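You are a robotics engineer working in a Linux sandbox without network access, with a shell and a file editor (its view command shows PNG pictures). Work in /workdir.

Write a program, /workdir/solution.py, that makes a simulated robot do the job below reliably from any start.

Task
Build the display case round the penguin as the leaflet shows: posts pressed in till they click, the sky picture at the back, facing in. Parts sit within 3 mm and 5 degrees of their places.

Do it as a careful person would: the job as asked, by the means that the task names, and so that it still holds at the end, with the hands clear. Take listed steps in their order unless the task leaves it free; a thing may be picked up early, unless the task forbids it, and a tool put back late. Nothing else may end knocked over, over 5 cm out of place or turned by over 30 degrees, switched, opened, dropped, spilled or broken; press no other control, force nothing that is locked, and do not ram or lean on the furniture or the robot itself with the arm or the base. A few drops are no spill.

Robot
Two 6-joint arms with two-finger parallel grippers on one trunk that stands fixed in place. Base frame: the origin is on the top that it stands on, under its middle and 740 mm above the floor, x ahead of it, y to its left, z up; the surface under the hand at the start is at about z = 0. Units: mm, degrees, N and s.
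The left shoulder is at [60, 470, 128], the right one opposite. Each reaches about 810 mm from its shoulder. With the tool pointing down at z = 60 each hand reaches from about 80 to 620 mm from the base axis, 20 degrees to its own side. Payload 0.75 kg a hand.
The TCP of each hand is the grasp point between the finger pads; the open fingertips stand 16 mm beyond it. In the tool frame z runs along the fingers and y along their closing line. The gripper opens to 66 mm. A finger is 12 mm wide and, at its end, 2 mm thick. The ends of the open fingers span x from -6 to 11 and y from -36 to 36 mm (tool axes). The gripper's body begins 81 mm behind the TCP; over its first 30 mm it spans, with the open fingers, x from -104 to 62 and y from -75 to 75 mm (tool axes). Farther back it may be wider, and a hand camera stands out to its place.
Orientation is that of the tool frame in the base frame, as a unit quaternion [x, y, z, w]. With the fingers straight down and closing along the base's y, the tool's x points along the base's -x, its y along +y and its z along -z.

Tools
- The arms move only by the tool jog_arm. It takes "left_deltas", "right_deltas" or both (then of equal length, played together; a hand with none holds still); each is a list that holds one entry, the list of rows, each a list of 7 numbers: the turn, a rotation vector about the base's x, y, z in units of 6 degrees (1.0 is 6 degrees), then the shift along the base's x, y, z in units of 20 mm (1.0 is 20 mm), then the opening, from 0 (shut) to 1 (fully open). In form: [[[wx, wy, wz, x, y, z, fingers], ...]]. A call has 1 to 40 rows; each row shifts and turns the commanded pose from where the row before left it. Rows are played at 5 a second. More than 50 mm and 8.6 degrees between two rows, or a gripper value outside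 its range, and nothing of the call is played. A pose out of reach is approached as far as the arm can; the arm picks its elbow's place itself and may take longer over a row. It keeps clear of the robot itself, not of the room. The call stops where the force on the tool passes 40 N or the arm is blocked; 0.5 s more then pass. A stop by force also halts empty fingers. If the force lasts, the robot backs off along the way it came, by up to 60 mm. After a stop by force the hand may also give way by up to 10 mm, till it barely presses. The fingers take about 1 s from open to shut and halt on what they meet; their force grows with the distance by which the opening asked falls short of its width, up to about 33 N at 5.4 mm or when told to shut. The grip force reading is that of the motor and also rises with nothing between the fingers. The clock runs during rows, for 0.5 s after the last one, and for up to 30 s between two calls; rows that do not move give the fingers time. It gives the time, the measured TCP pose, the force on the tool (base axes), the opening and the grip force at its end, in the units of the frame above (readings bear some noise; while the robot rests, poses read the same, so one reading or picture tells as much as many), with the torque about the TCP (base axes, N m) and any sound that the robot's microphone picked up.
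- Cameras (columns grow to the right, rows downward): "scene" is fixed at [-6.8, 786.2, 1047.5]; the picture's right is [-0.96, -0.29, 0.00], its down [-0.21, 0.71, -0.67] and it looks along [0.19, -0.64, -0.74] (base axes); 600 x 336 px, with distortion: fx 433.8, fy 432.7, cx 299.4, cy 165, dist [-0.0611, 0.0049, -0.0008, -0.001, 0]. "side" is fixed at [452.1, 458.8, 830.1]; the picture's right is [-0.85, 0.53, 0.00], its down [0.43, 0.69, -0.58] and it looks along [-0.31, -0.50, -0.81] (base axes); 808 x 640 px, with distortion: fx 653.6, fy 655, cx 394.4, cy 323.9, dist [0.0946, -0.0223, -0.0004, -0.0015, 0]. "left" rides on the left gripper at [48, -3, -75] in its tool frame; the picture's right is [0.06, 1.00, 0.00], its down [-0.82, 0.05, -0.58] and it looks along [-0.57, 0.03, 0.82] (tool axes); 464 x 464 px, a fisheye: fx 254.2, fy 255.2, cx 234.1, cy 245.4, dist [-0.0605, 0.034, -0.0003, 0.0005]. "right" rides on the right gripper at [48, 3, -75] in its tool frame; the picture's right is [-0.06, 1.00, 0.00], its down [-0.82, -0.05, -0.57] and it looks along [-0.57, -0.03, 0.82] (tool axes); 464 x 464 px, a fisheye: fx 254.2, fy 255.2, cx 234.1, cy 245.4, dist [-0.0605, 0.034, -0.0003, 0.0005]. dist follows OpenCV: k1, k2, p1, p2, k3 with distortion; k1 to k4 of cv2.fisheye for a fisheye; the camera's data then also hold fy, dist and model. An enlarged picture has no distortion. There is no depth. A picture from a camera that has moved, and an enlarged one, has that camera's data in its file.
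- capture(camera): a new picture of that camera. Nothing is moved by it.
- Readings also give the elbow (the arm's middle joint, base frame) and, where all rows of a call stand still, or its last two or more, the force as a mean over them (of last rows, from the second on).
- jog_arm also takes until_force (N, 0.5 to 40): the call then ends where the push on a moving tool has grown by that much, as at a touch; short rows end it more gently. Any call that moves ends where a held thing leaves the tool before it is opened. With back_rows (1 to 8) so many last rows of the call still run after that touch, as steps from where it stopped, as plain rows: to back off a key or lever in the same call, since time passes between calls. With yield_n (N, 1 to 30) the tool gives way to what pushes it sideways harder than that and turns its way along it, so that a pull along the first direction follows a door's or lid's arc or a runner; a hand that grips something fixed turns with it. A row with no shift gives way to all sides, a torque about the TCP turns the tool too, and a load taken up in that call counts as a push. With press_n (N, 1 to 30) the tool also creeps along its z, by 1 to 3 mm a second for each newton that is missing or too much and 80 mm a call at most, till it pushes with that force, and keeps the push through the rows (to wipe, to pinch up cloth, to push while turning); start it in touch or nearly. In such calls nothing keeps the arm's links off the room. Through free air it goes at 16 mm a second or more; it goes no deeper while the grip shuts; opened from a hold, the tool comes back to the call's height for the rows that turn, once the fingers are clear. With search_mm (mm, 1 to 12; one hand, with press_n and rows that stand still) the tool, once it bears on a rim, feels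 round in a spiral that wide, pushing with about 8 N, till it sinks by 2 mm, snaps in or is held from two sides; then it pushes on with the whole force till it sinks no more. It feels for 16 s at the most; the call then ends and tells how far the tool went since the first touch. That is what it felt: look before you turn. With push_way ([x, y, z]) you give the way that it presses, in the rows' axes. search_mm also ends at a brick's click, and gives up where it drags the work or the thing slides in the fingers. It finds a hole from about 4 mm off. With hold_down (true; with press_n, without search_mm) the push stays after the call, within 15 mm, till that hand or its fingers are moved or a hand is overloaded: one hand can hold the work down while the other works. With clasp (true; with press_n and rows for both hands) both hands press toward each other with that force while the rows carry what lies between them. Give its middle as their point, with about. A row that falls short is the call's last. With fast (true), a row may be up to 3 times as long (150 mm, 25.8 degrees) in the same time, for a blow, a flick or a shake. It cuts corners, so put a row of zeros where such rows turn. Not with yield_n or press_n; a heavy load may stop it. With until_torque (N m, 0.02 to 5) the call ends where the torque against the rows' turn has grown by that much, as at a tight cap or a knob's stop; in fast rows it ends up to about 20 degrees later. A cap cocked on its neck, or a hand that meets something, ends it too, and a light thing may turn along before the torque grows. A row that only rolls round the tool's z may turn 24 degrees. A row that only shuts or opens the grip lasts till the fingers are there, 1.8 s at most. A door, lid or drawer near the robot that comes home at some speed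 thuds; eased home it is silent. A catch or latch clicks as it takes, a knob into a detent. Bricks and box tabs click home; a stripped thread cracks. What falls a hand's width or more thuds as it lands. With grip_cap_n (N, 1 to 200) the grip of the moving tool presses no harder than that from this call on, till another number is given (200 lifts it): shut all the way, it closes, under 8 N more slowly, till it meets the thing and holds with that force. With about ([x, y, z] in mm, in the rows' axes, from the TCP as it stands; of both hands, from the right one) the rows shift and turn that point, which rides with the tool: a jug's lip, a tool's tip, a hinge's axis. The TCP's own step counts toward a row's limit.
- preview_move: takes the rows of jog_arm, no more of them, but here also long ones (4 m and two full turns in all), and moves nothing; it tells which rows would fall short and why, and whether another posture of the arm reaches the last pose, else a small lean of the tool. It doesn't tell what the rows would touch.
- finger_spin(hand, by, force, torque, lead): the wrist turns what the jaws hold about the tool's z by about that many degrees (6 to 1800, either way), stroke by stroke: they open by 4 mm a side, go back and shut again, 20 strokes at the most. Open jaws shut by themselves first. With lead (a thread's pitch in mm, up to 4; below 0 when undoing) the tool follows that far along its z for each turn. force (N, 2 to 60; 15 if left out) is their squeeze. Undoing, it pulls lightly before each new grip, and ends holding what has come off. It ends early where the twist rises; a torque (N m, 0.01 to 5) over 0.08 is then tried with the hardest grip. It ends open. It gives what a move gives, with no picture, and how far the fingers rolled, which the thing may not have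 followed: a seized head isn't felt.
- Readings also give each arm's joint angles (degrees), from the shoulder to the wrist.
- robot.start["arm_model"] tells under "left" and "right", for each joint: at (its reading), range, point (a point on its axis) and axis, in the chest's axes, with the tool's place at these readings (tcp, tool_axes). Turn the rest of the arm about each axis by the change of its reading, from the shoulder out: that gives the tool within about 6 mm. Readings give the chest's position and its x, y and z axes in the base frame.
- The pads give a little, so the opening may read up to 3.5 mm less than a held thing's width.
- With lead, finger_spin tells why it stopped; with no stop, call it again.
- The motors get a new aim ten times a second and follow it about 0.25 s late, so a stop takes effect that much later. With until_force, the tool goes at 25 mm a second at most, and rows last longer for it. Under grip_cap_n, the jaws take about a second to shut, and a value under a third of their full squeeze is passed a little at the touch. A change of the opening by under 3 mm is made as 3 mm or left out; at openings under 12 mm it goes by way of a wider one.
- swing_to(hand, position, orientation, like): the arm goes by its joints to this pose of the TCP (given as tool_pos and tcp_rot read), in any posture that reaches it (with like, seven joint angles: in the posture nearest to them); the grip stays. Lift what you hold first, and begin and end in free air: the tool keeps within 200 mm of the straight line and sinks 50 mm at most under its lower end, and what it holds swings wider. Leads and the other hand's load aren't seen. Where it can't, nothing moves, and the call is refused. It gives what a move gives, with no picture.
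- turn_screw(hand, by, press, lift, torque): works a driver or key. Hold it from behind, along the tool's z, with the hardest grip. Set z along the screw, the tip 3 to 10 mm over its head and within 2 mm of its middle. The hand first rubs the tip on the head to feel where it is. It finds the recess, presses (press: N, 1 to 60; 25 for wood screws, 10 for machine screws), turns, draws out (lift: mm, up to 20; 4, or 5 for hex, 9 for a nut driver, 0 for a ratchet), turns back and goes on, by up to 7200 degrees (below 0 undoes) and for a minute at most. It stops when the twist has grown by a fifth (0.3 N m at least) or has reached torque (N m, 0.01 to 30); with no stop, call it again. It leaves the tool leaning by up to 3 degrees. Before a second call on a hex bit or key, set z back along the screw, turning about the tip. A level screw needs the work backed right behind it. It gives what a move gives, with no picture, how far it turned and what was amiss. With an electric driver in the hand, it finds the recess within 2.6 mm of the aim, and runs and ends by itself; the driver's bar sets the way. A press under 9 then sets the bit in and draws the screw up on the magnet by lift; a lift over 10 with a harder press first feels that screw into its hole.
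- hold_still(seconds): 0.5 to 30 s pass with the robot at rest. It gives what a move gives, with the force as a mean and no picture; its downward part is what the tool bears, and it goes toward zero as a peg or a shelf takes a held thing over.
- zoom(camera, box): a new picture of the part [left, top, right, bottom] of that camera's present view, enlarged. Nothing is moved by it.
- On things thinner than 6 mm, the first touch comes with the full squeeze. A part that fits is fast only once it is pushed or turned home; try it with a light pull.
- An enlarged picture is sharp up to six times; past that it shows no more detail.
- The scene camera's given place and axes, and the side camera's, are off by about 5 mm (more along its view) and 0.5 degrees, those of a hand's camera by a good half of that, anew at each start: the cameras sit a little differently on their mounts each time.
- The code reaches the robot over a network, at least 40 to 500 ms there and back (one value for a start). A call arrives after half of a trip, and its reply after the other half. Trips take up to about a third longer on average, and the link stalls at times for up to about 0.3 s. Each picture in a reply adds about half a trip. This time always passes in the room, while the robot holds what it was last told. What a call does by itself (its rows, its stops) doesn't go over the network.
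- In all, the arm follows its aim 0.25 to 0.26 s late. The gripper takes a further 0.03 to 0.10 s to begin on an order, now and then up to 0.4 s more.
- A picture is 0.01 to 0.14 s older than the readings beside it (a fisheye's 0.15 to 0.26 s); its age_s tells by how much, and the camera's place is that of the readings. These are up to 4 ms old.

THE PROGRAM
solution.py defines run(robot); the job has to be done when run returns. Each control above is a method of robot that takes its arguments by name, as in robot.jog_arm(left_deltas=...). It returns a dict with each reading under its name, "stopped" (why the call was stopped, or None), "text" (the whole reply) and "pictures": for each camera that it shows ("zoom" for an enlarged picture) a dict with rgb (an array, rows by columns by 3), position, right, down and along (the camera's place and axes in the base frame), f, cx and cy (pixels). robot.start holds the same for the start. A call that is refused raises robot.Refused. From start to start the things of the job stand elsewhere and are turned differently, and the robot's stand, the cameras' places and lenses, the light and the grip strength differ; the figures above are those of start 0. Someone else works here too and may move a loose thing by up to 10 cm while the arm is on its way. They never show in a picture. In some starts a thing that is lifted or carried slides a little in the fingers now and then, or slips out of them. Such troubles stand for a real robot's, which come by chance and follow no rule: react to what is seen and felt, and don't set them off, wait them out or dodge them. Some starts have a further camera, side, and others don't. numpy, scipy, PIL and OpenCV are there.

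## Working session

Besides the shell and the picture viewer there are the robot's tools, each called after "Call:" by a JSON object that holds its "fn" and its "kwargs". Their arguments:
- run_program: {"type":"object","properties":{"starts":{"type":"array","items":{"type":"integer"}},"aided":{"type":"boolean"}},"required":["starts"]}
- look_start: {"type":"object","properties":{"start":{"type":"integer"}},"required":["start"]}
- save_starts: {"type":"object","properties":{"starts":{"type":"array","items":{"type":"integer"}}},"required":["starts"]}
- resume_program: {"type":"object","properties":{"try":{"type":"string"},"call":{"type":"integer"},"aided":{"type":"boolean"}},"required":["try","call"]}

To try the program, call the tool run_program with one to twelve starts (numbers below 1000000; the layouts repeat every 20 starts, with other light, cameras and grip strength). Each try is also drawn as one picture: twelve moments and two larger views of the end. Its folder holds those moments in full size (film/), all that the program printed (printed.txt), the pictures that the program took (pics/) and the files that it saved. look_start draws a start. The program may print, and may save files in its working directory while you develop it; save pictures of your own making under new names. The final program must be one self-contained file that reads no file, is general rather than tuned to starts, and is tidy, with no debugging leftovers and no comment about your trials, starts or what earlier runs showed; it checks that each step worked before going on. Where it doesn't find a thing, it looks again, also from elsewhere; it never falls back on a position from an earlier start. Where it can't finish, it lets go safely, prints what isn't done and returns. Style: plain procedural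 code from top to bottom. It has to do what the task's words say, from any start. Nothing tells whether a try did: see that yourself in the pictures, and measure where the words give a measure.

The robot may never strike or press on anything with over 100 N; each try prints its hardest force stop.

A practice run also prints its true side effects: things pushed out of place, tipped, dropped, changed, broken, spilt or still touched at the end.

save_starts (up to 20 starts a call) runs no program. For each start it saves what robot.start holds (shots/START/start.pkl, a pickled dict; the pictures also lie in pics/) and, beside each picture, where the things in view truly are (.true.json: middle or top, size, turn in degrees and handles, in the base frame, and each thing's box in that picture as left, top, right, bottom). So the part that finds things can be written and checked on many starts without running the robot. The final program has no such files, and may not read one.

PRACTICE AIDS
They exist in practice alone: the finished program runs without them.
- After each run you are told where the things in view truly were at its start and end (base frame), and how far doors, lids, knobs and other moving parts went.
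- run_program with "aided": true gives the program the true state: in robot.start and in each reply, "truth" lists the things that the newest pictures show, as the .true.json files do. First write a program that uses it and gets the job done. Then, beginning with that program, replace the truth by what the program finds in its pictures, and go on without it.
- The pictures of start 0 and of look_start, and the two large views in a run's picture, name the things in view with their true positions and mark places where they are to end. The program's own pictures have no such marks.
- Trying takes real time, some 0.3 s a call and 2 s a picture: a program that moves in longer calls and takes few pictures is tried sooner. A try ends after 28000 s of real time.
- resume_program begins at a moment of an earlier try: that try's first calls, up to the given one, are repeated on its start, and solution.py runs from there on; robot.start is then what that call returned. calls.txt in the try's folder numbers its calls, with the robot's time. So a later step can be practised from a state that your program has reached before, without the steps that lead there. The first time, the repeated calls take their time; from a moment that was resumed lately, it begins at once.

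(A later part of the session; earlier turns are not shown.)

Call:
{"fn": "run_program", "kwargs": {"starts": [401,408,412,413,414,415,416,417,418,419]}}

```text
start 401: the program ran to its end; ended at 865 s after 685 calls; force stops 0; side effects: none; picture: runs/038_start401/film.png
truly, at the start (base frame, mm): sky pane middle [420.0, -165.0, 68.0], turned -90.0 degrees; clear pane middle [360.0, -165.0, 68.0], turned -90.0 degrees; clear pane middle [300.0, -165.0, 68.0], turned -90.0 degrees; clear pane middle [240.0, -165.0, 68.0], turned -90.0 degrees; case lid middle [256.0, 329.0, 22.0], turned -93.0 degrees; grooved corner post middle [405.0, 340.0, 75.0], turned -90.0 degrees; grooved corner post middle [405.0, 285.0, 75.0], turned -90.0 degrees; grooved corner post middle [405.0, 230.0, 75.0], turned -90.0 degrees; grooved corner post middle [405.0, 175.0, 75.0], turned -90.0 degrees; penguin plinth middle [325.0, 50.0, 54.0], turned -90.0 degrees; blue work board middle [345.0, 50.0, 16.0], turned -90.0 degrees; display case leaflet middle [634.0, -27.0, 133.0], turned -90.0 degrees; clay doughnut middle [290.0, 630.0, 9.0], turned 90.0 degrees
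truly, at the end (base frame, mm): sky pane middle [377.0, 51.0, 86.0], turned -90.0 degrees; clear pane middle [325.0, -1.0, 86.0], turned 180.0 degrees; clear pane middle [272.0, 51.0, 86.0], turned -90.0 degrees; clear pane middle [325.0, 102.0, 86.0], turned 0.0 degrees; case lid middle [325.0, 50.0, 154.0], turned -90.0 degrees; grooved corner post middle [377.0, -2.0, 83.0], turned -90.0 degrees; grooved corner post middle [273.0, -1.0, 83.0], turned -90.0 degrees; grooved corner post middle [273.0, 103.0, 83.0], turned -90.0 degrees; grooved corner post middle [377.0, 102.0, 83.0], turned -89.0 degrees; penguin plinth middle [325.0, 50.0, 54.0], turned -90.0 degrees; blue work board middle [345.0, 50.0, 16.0], turned -90.0 degrees; display case leaflet middle [634.0, -27.0, 133.0], turned -90.0 degrees; clay doughnut middle [290.0, 630.0, 9.0], turned 90.0 degrees
truly, parts that move: pink mailer right inner wall turns from 90 (shut) to 0 (open) degrees: 0 at the start, 0 to 0 on the way, 0 at the end; pink mailer right wall top turns from 90 (shut) to 0 (open) degrees: 0 at the start, 0 to 0 on the way, 0 at the end
The display case is built.

start 408: the program ran to its end; ended at 743 s after 689 calls; force stops 0; side effects: none; picture: runs/038_start408/film.png
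truly, at the start (base frame, mm): sky pane middle [370.0, -165.0, 68.0], turned -90.0 degrees; clear pane middle [310.0, -165.0, 68.0], turned -90.0 degrees; clear pane middle [250.0, -165.0, 68.0], turned -90.0 degrees; clear pane middle [190.0, -165.0, 68.0], turned -90.0 degrees; case lid middle [228.0, 353.0, 22.0], turned 89.0 degrees; grooved corner post middle [355.0, 340.0, 75.0], turned -90.0 degrees; grooved corner post middle [355.0, 285.0, 75.0], turned -90.0 degrees; grooved corner post middle [355.0, 230.0, 75.0], turned -90.0 degrees; grooved corner post middle [355.0, 175.0, 75.0], turned -90.0 degrees; penguin plinth middle [275.0, 50.0, 54.0], turned -90.0 degrees; blue work board middle [295.0, 50.0, 16.0], turned -90.0 degrees; display case leaflet middle [576.0, 70.0, 133.0], turned -89.0 degrees; clay doughnut middle [240.0, 630.0, 9.0], turned 90.0 degrees
truly, at the end (base frame, mm): sky pane middle [327.0, 51.0, 86.0], turned -90.0 degrees; clear pane middle [275.0, -1.0, 86.0], turned -180.0 degrees; clear pane middle [224.0, 50.0, 86.0], turned -90.0 degrees; clear pane middle [275.0, 103.0, 86.0], turned 0.0 degrees; case lid middle [276.0, 50.0, 154.0], turned 90.0 degrees; grooved corner post middle [327.0, -1.0, 83.0], turned -90.0 degrees; grooved corner post middle [223.0, -1.0, 83.0], turned -90.0 degrees; grooved corner post middle [223.0, 103.0, 83.0], turned -90.0 degrees; grooved corner post middle [327.0, 103.0, 83.0], turned -90.0 degrees; penguin plinth middle [275.0, 51.0, 54.0], turned -90.0 degrees; blue work board middle [295.0, 50.0, 16.0], turned -90.0 degrees; display case leaflet middle [576.0, 70.0, 133.0], turned -89.0 degrees; clay doughnut middle [240.0, 630.0, 9.0], turned 90.0 degrees
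truly, parts that move: pink mailer right inner wall turns from 90 (shut) to 0 (open) degrees: 0 at the start, 0 to 0 on the way, 0 at the end; pink mailer right back ear turns from 90 (shut) to 0 (open) degrees: 0 at the start, 0 to 0 on the way, 0 at the end; pink mailer right lid wing turns from 90 (shut) to 0 (open) degrees: 0 at the start, 0 to 0 on the way, 0 at the end
The display case is built.

start 412: the program ran to its end; ended at 925 s after 705 calls; force stops 0; side effects: none; picture: runs/038_start412/film.png
truly, at the start (base frame, mm): sky pane middle [370.0, -265.0, 68.0], turned -90.0 degrees; clear pane middle [310.0, -265.0, 68.0], turned -90.0 degrees; clear pane middle [250.0, -265.0, 68.0], turned -90.0 degrees; clear pane middle [190.0, -265.0, 68.0], turned -90.0 degrees; case lid middle [229.0, 256.0, 22.0], turned -1.0 degrees; grooved corner post middle [355.0, 240.0, 75.0], turned -90.0 degrees; grooved corner post middle [355.0, 185.0, 75.0], turned -90.0 degrees; grooved corner post middle [355.0, 130.0, 75.0], turned -90.0 degrees; grooved corner post middle [355.0, 75.0, 75.0], turned -90.0 degrees; penguin plinth middle [275.0, -50.0, 54.0], turned -90.0 degrees; blue work board middle [295.0, -50.0, 16.0], turned -90.0 degrees; display case leaflet middle [582.0, -56.0, 133.0], turned -89.0 degrees; clay doughnut middle [240.0, 530.0, 9.0], turned 90.0 degrees
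truly, at the end (base frame, mm): sky pane middle [328.0, -49.0, 86.0], turned -90.0 degrees; clear pane middle [275.0, -101.0, 86.0], turned -180.0 degrees; clear pane middle [223.0, -49.0, 86.0], turned -90.0 degrees; clear pane middle [276.0, 3.0, 86.0], turned -180.0 degrees; case lid middle [276.0, -50.0, 154.0], turned 0.0 degrees; grooved corner post middle [327.0, -101.0, 83.0], turned -90.0 degrees; grooved corner post middle [223.0, -101.0, 83.0], turned -89.0 degrees; grooved corner post middle [223.0, 3.0, 83.0], turned -90.0 degrees; grooved corner post middle [327.0, 3.0, 83.0], turned -90.0 degrees; penguin plinth middle [275.0, -49.0, 54.0], turned -90.0 degrees; blue work board middle [295.0, -50.0, 16.0], turned -90.0 degrees; display case leaflet middle [582.0, -56.0, 133.0], turned -89.0 degrees; clay doughnut middle [240.0, 530.0, 9.0], turned 90.0 degrees
truly, parts that move: pink mailer right back ear turns from 90 (shut) to 0 (open) degrees: 0 at the start, 0 to 0 on the way, 0 at the end
The display case is built.

start 413: the program ran to its end; ended at 871 s after 683 calls; force stops 0; side effects: none; picture: runs/038_start413/film.png
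truly, at the start (base frame, mm): sky pane middle [370.0, -215.0, 68.0], turned -90.0 degrees; clear pane middle [310.0, -215.0, 68.0], turned -90.0 degrees; clear pane middle [250.0, -215.0, 68.0], turned -90.0 degrees; clear pane middle [190.0, -215.0, 68.0], turned -90.0 degrees; case lid middle [248.0, 181.0, 22.0], turned 91.0 degrees; grooved corner post middle [355.0, 290.0, 75.0], turned -90.0 degrees; grooved corner post middle [355.0, 235.0, 75.0], turned -90.0 degrees; grooved corner post middle [355.0, 180.0, 75.0], turned -90.0 degrees; grooved corner post middle [355.0, 125.0, 75.0], turned -90.0 degrees; penguin plinth middle [275.0, 0.0, 54.0], turned -90.0 degrees; blue work board middle [295.0, 0.0, 16.0], turned -90.0 degrees; display case leaflet middle [561.0, -12.0, 133.0], turned -90.0 degrees
truly, at the end (base frame, mm): sky pane middle [326.0, 1.0, 86.0], turned -90.0 degrees; clear pane middle [275.0, -51.0, 86.0], turned -180.0 degrees; clear pane middle [223.0, 0.0, 86.0], turned -90.0 degrees; clear pane middle [275.0, 53.0, 86.0], turned 0.0 degrees; case lid middle [275.0, 0.0, 154.0], turned 90.0 degrees; grooved corner post middle [327.0, -51.0, 83.0], turned -89.0 degrees; grooved corner post middle [223.0, -51.0, 83.0], turned -90.0 degrees; grooved corner post middle [223.0, 53.0, 83.0], turned -90.0 degrees; grooved corner post middle [327.0, 53.0, 83.0], turned -90.0 degrees; penguin plinth middle [275.0, 1.0, 54.0], turned -90.0 degrees; blue work board middle [295.0, 0.0, 16.0], turned -90.0 degrees; display case leaflet middle [561.0, -12.0, 133.0], turned -90.0 degrees; clay doughnut middle [240.0, 580.0, 9.0], turned 90.0 degrees
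The display case is built.

start 414: the program ran to its end; ended at 755 s after 723 calls; force stops 0; side effects: none; picture: runs/038_start414/film.png
truly, at the start (base frame, mm): sky pane middle [420.0, -165.0, 68.0], turned -90.0 degrees; clear pane middle [360.0, -165.0, 68.0], turned -90.0 degrees; clear pane middle [300.0, -165.0, 68.0], turned -90.0 degrees; clear pane middle [240.0, -165.0, 68.0], turned -90.0 degrees; case lid middle [239.0, 232.0, 22.0], turned 95.0 degrees; grooved corner post middle [405.0, 340.0, 75.0], turned -90.0 degrees; grooved corner post middle [405.0, 285.0, 75.0], turned -90.0 degrees; grooved corner post middle [405.0, 230.0, 75.0], turned -90.0 degrees; grooved corner post middle [405.0, 175.0, 75.0], turned -90.0 degrees; penguin plinth middle [325.0, 50.0, 54.0], turned -90.0 degrees; blue work board middle [345.0, 50.0, 16.0], turned -90.0 degrees; display case leaflet middle [638.0, 78.0, 133.0], turned -89.0 degrees
truly, at the end (base frame, mm): sky pane middle [376.0, 50.0, 86.0], turned -90.0 degrees; clear pane middle [324.0, -2.0, 86.0], turned 180.0 degrees; clear pane middle [272.0, 50.0, 86.0], turned -90.0 degrees; clear pane middle [325.0, 102.0, 86.0], turned 0.0 degrees; case lid middle [325.0, 49.0, 154.0], turned 90.0 degrees; grooved corner post middle [377.0, -2.0, 83.0], turned -90.0 degrees; grooved corner post middle [273.0, -2.0, 83.0], turned -90.0 degrees; grooved corner post middle [273.0, 102.0, 83.0], turned -90.0 degrees; grooved corner post middle [377.0, 102.0, 83.0], turned -90.0 degrees; penguin plinth middle [325.0, 50.0, 54.0], turned -90.0 degrees; blue work board middle [345.0, 50.0, 16.0], turned -90.0 degrees; display case leaflet middle [638.0, 78.0, 133.0],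 turned -89.0 degrees; clay doughnut middle [290.0, 630.0, 9.0], turned 90.0 degrees
The display case is built.

start 415: the program ran to its end; ended at 738 s after 695 calls; force stops 0; side effects: none; picture: runs/038_start415/film.png
truly, at the start (base frame, mm): sky pane middle [370.0, -215.0, 68.0], turned -90.0 degrees; clear pane middle [310.0, -215.0, 68.0], turned -90.0 degrees; clear pane middle [250.0, -215.0, 68.0], turned -90.0 degrees; clear pane middle [190.0, -215.0, 68.0], turned -90.0 degrees; case lid middle [247.0, 255.0, 22.0], turned -10.0 degrees; grooved corner post middle [355.0, 290.0, 75.0], turned -90.0 degrees; grooved corner post middle [355.0, 235.0, 75.0], turned -90.0 degrees; grooved corner post middle [355.0, 180.0, 75.0], turned -90.0 degrees; grooved corner post middle [355.0, 125.0, 75.0], turned -90.0 degrees; penguin plinth middle [275.0, 0.0, 54.0], turned -90.0 degrees; blue work board middle [295.0, 0.0, 16.0], turned -90.0 degrees; display case leaflet middle [590.0, 2.0, 133.0], turned -89.0 degrees
truly, at the end (base frame, mm): sky pane middle [327.0, 0.0, 86.0], turned -90.0 degrees; clear pane middle [275.0, -52.0, 86.0], turned -180.0 degrees; clear pane middle [223.0, 0.0, 86.0], turned -90.0 degrees; clear pane middle [275.0, 53.0, 86.0], turned 0.0 degrees; case lid middle [275.0, -1.0, 154.0], turned 0.0 degrees; grooved corner post middle [327.0, -52.0, 83.0], turned -90.0 degrees; grooved corner post middle [223.0, -52.0, 83.0], turned -90.0 degrees; grooved corner post middle [223.0, 52.0, 83.0], turned -90.0 degrees; grooved corner post middle [327.0, 52.0, 83.0], turned -90.0 degrees; penguin plinth middle [275.0, 0.0, 54.0], turned -90.0 degrees; blue work board middle [295.0, 0.0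, 16.0], turned -90.0 degrees; display case leaflet middle [590.0, 2.0, 133.0], turned -89.0 degrees; clay doughnut middle [240.0, 580.0, 9.0], turned 90.0 degrees
The display case is built.

start 416: the program ran to its end; ended at 802 s after 713 calls; force stops 0; side effects: none; picture: runs/038_start416/film.png
truly, at the start (base frame, mm): sky pane middle [370.0, -215.0, 68.0], turned -90.0 degrees; clear pane middle [310.0, -215.0, 68.0], turned -90.0 degrees; clear pane middle [250.0, -215.0, 68.0], turned -90.0 degrees; clear pane middle [190.0, -215.0, 68.0], turned -90.0 degrees; case lid middle [148.0, 215.0, 22.0], turned -15.0 degrees; grooved corner post middle [355.0, 290.0, 75.0], turned -90.0 degrees; grooved corner post middle [355.0, 235.0, 75.0], turned -90.0 degrees; grooved corner post middle [355.0, 180.0, 75.0], turned -90.0 degrees; grooved corner post middle [355.0, 125.0, 75.0], turned -90.0 degrees; penguin plinth middle [275.0, 0.0, 54.0], turned -90.0 degrees; blue work board middle [295.0, 0.0, 16.0], turned -90.0 degrees; display case leaflet middle [582.0, -80.0, 133.0], turned -92.0 degrees
truly, at the end (base frame, mm): sky pane middle [326.0, 0.0, 86.0], turned -90.0 degrees; clear pane middle [275.0, -51.0, 86.0], turned -180.0 degrees; clear pane middle [223.0, 1.0, 86.0], turned -90.0 degrees; clear pane middle [275.0, 52.0, 86.0], turned 0.0 degrees; case lid middle [275.0, 0.0, 154.0], turned 0.0 degrees; grooved corner post middle [327.0, -51.0, 83.0], turned -90.0 degrees; grooved corner post middle [223.0, -51.0, 83.0], turned -90.0 degrees; grooved corner post middle [223.0, 53.0, 83.0], turned -90.0 degrees; grooved corner post middle [327.0, 53.0, 83.0], turned -89.0 degrees; penguin plinth middle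 [275.0, 1.0, 54.0], turned -90.0 degrees; blue work board middle [295.0, 0.0, 16.0], turned -90.0 degrees; display case leaflet middle [582.0, -80.0, 133.0], turned -92.0 degrees; clay doughnut middle [240.0, 580.0, 9.0], turned 90.0 degrees
The display case is built.

start 417: the program ran to its end; ended at 867 s after 719 calls; force stops 0; side effects: none; picture: runs/038_start417/film.png
truly, at the start (base frame, mm): sky pane middle [420.0, -215.0, 68.0], turned -90.0 degrees; clear pane middle [360.0, -215.0, 68.0], turned -90.0 degrees; clear pane middle [300.0, -215.0, 68.0], turned -90.0 degrees; clear pane middle [240.0, -215.0, 68.0], turned -90.0 degrees; case lid middle [189.0, 229.0, 21.0], turned -105.0 degrees; grooved corner post middle [405.0, 290.0, 75.0], turned -90.0 degrees; grooved corner post middle [405.0, 235.0, 75.0], turned -90.0 degrees; grooved corner post middle [405.0, 180.0, 75.0], turned -90.0 degrees; grooved corner post middle [405.0, 125.0, 75.0], turned -90.0 degrees; penguin plinth middle [325.0, 0.0, 54.0], turned -90.0 degrees; blue work board middle [345.0, 0.0, 16.0], turned -90.0 degrees; display case leaflet middle [618.0, -52.0, 133.0], turned -92.0 degrees
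truly, at the end (base frame, mm): sky pane middle [377.0, 1.0, 86.0], turned -90.0 degrees; clear pane middle [326.0, -51.0, 86.0], turned -180.0 degrees; clear pane middle [273.0, 1.0, 86.0], turned -89.0 degrees; clear pane middle [325.0, 53.0, 86.0], turned 0.0 degrees; case lid middle [325.0, 0.0, 154.0], turned -90.0 degrees; grooved corner post middle [377.0, -51.0, 83.0], turned -89.0 degrees; grooved corner post middle [273.0, -52.0, 83.0], turned -89.0 degrees; grooved corner post middle [273.0, 52.0, 83.0], turned -89.0 degrees; grooved corner post middle [377.0, 53.0, 83.0], turned -90.0 degrees; penguin plinth middle [325.0, 1.0, 54.0], turned -90.0 degrees; blue work board middle [345.0, 0.0, 16.0], turned -90.0 degrees; display case leaflet middle [618.0, -52.0, 133.0], turned -92.0 degrees; clay doughnut middle [290.0, 580.0, 9.0], turned 90.0 degrees
truly, parts that move: pink mailer right inner wall turns from 90 (shut) to 0 (open) degrees: 0 at the start, 0 to 0 on the way, 0 at the end
The display case is built.

start 418: the program ran to its end; ended at 768 s after 711 calls; force stops 0; side effects: none; picture: runs/038_start418/film.png
truly, at the start (base frame, mm): sky pane middle [370.0, -215.0, 68.0], turned -90.0 degrees; clear pane middle [310.0, -215.0, 68.0], turned -90.0 degrees; clear pane middle [250.0, -215.0, 68.0], turned -90.0 degrees; clear pane middle [190.0, -215.0, 68.0], turned -90.0 degrees; case lid middle [151.0, 177.0, 22.0], turned -1.0 degrees; grooved corner post middle [355.0, 290.0, 75.0], turned -90.0 degrees; grooved corner post middle [355.0, 235.0, 75.0], turned -90.0 degrees; grooved corner post middle [355.0, 180.0, 75.0], turned -90.0 degrees; grooved corner post middle [355.0, 125.0, 75.0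], turned -90.0 degrees; penguin plinth middle [275.0, 0.0, 54.0], turned -90.0 degrees; blue work board middle [295.0, 0.0, 16.0], turned -90.0 degrees; display case leaflet middle [571.0, -27.0, 133.0], turned -93.0 degrees
truly, at the end (base frame, mm): sky pane middle [327.0, 0.0, 86.0], turned -90.0 degrees; clear pane middle [275.0, -53.0, 86.0], turned -180.0 degrees; clear pane middle [223.0, -1.0, 86.0], turned -90.0 degrees; clear pane middle [275.0, 51.0, 86.0], turned 0.0 degrees; case lid middle [275.0, -1.0, 154.0], turned 0.0 degrees; grooved corner post middle [327.0, -52.0, 83.0], turned -89.0 degrees; grooved corner post middle [223.0, -53.0, 83.0], turned -89.0 degrees; grooved corner post middle [222.0, 51.0, 83.0], turned -89.0 degrees; grooved corner post middle [326.0, 52.0, 83.0], turned -89.0 degrees; penguin plinth middle [275.0, 0.0, 54.0], turned -90.0 degrees; blue work board middle [295.0, 0.0, 16.0], turned -90.0 degrees; display case leaflet middle [571.0, -27.0, 133.0], turned -93.0 degrees; clay doughnut middle [240.0, 580.0, 9.0], turned 90.0 degrees
The display case is built.

start 419: the program ran to its end; ended at 880 s after 707 calls; force stops 0; side effects: none; picture: runs/038_start419/film.png
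truly, at the start (base frame, mm): sky pane middle [420.0, -165.0, 68.0], turned -90.0 degrees; clear pane middle [360.0, -165.0, 68.0], turned -90.0 degrees; clear pane middle [300.0, -165.0, 68.0], turned -90.0 degrees; clear pane middle [240.0, -165.0, 68.0], turned -90.0 degrees; case lid middle [287.0, 348.0, 22.0], turned 12.0 degrees; grooved corner post middle [405.0, 340.0, 75.0], turned -90.0 degrees; grooved corner post middle [405.0, 285.0, 75.0], turned -90.0 degrees; grooved corner post middle [405.0, 230.0, 75.0], turned -90.0 degrees; grooved corner post middle [405.0, 175.0, 75.0], turned -90.0 degrees; penguin plinth middle [325.0, 50.0, 54.0], turned -90.0 degrees; blue work board middle [345.0, 50.0, 16.0], turned -90.0 degrees; display case leaflet middle [641.0, 57.0, 133.0], turned -89.0 degrees
truly, at the end (base frame, mm): sky pane middle [376.0, 50.0, 86.0], turned -89.0 degrees; clear pane middle [325.0, -3.0, 86.0], turned -179.0 degrees; clear pane middle [272.0, 49.0, 86.0], turned -89.0 degrees; clear pane middle [323.0, 101.0, 86.0], turned 1.0 degrees; case lid middle [325.0, 49.0, 154.0], turned 1.0 degrees; grooved corner post middle [377.0, -1.0, 83.0], turned -88.0 degrees; grooved corner post middle [273.0, -3.0, 83.0], turned -89.0 degrees; grooved corner post middle [271.0, 101.0, 83.0], turned -89.0 degrees; grooved corner post middle [375.0, 103.0, 83.0], turned -88.0 degrees; penguin plinth middle [324.0, 50.0, 54.0], turned -89.0 degrees; blue work board middle [345.0, 50.0, 16.0], turned -90.0 degrees; display case leaflet middle [641.0, 57.0, 133.0], turned -89.0 degrees; clay doughnut middle [290.0, 630.0, 9.0], turned 90.0 degrees
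truly, parts that move: pink mailer right inner wall turns from 90 (shut) to 0 (open) degrees: 0 at the start, 0 to 0 on the way, 0 at the end
The display case is built.
```

```bash
cd /workdir/src; ./mk final; wc -l /workdir/solution.py; grep -n "clasp" /workdir/solution.py; grep -nE "open\(|debug|DEBUG|truth|imwrite|pickle" /workdir/solution.py | head -20
```

```text
unused []
long lines []
1356 /workdir/solution.py
605:def clasp(hand, part, hold, width):
814:        if clasp(hand, post, POST_HOLD, 16):
941:        if clasp(hand, pane, hold, 3):
1195:    return clasp(hand, lid, hold, 21)
```

```bash
cd /workdir; cat dev/sm | head -40; dev/sm 038 2>&1 | tail -30
```

```text
#!/bin/bash
# sm BATCH : one line of events for each try
for r in /workdir/runs/$1*; do echo -n "${r##*start}: "; grep -E "POST|PANE|LID|clicked|peck|NOT|home|FINAL|TROUBLE|RETRY|LOST|MOVED|!!|fingers" $r/say.txt | sed 's/  */ /g; s/^ //' | awk '$4=="POST"{printf "P "; next} $4=="PANE"{printf "| %s%s ",$5,substr($6,1,1); next} $4=="LID"{printf "| LID "; next} $4=="clicked"{if($5!="True")printf "noclick "; next} /snap/{next} $4=="home"{if($5<0.15)printf "h%s ",$5; next} $4=="fingers"{if($5<0.85)printf "f%s ",$5; next} $4=="FINAL"{$1=$2=$3=$4=""; printf "%s", $0; next} {$2=""; printf "<%s> ", $0}'; echo; done
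401: P P P P | backr | leftl | rightr | frontr h0.128 | LID     [-0.07 0.05 0.03 0.3 -0.52 -0.3 ]
408: P P P P | backr | leftl | rightr | frontr h0.113 | LID     [-0.05 0.01 0.01 0.52 -0.62 -0.21]
412: P P P P | backr | leftr | rightr | frontr h0.149 | LID     [-0.01 -0.03 0.07 0.66 -0.41 -0.23]
413: P P P P | backr | leftl | rightr | frontr | LID     [-0.06 -0.01 0.05 0.48 -0.66 -0.15]
414: P P P P | backr | leftl | rightr | frontr h0.074 h0.097 | LID <696  n159 peck>     [ 0.02 -0.12 -0.11 0.49 -0.53 -0.33]
415: P P P P | backr | leftl | rightr | frontr | LID     [-0.08 0.05 0. 0.56 -0.63 -0.24]
416: P P P P | backr | leftl | rightr | frontr | LID     [-0.12 0.02 -0.04 0.72 -0.69 -0.26]
417: P P P P | backr | leftl | rightr | frontr h0.098 | LID <690  n159 peck>     [-0.06 0. 0.02 0.27 -0.56 -0.24]
418: P P P P | backr | leftl | rightr | frontr | LID     [-0.04 -0.04 -0.03 0.43 -0.67 -0.13]
419: P P P P | backr | leftl | rightr | frontr | LID     [-0.05 -0.02 -0.03 0.65 -0.61 -0.2 ]
```

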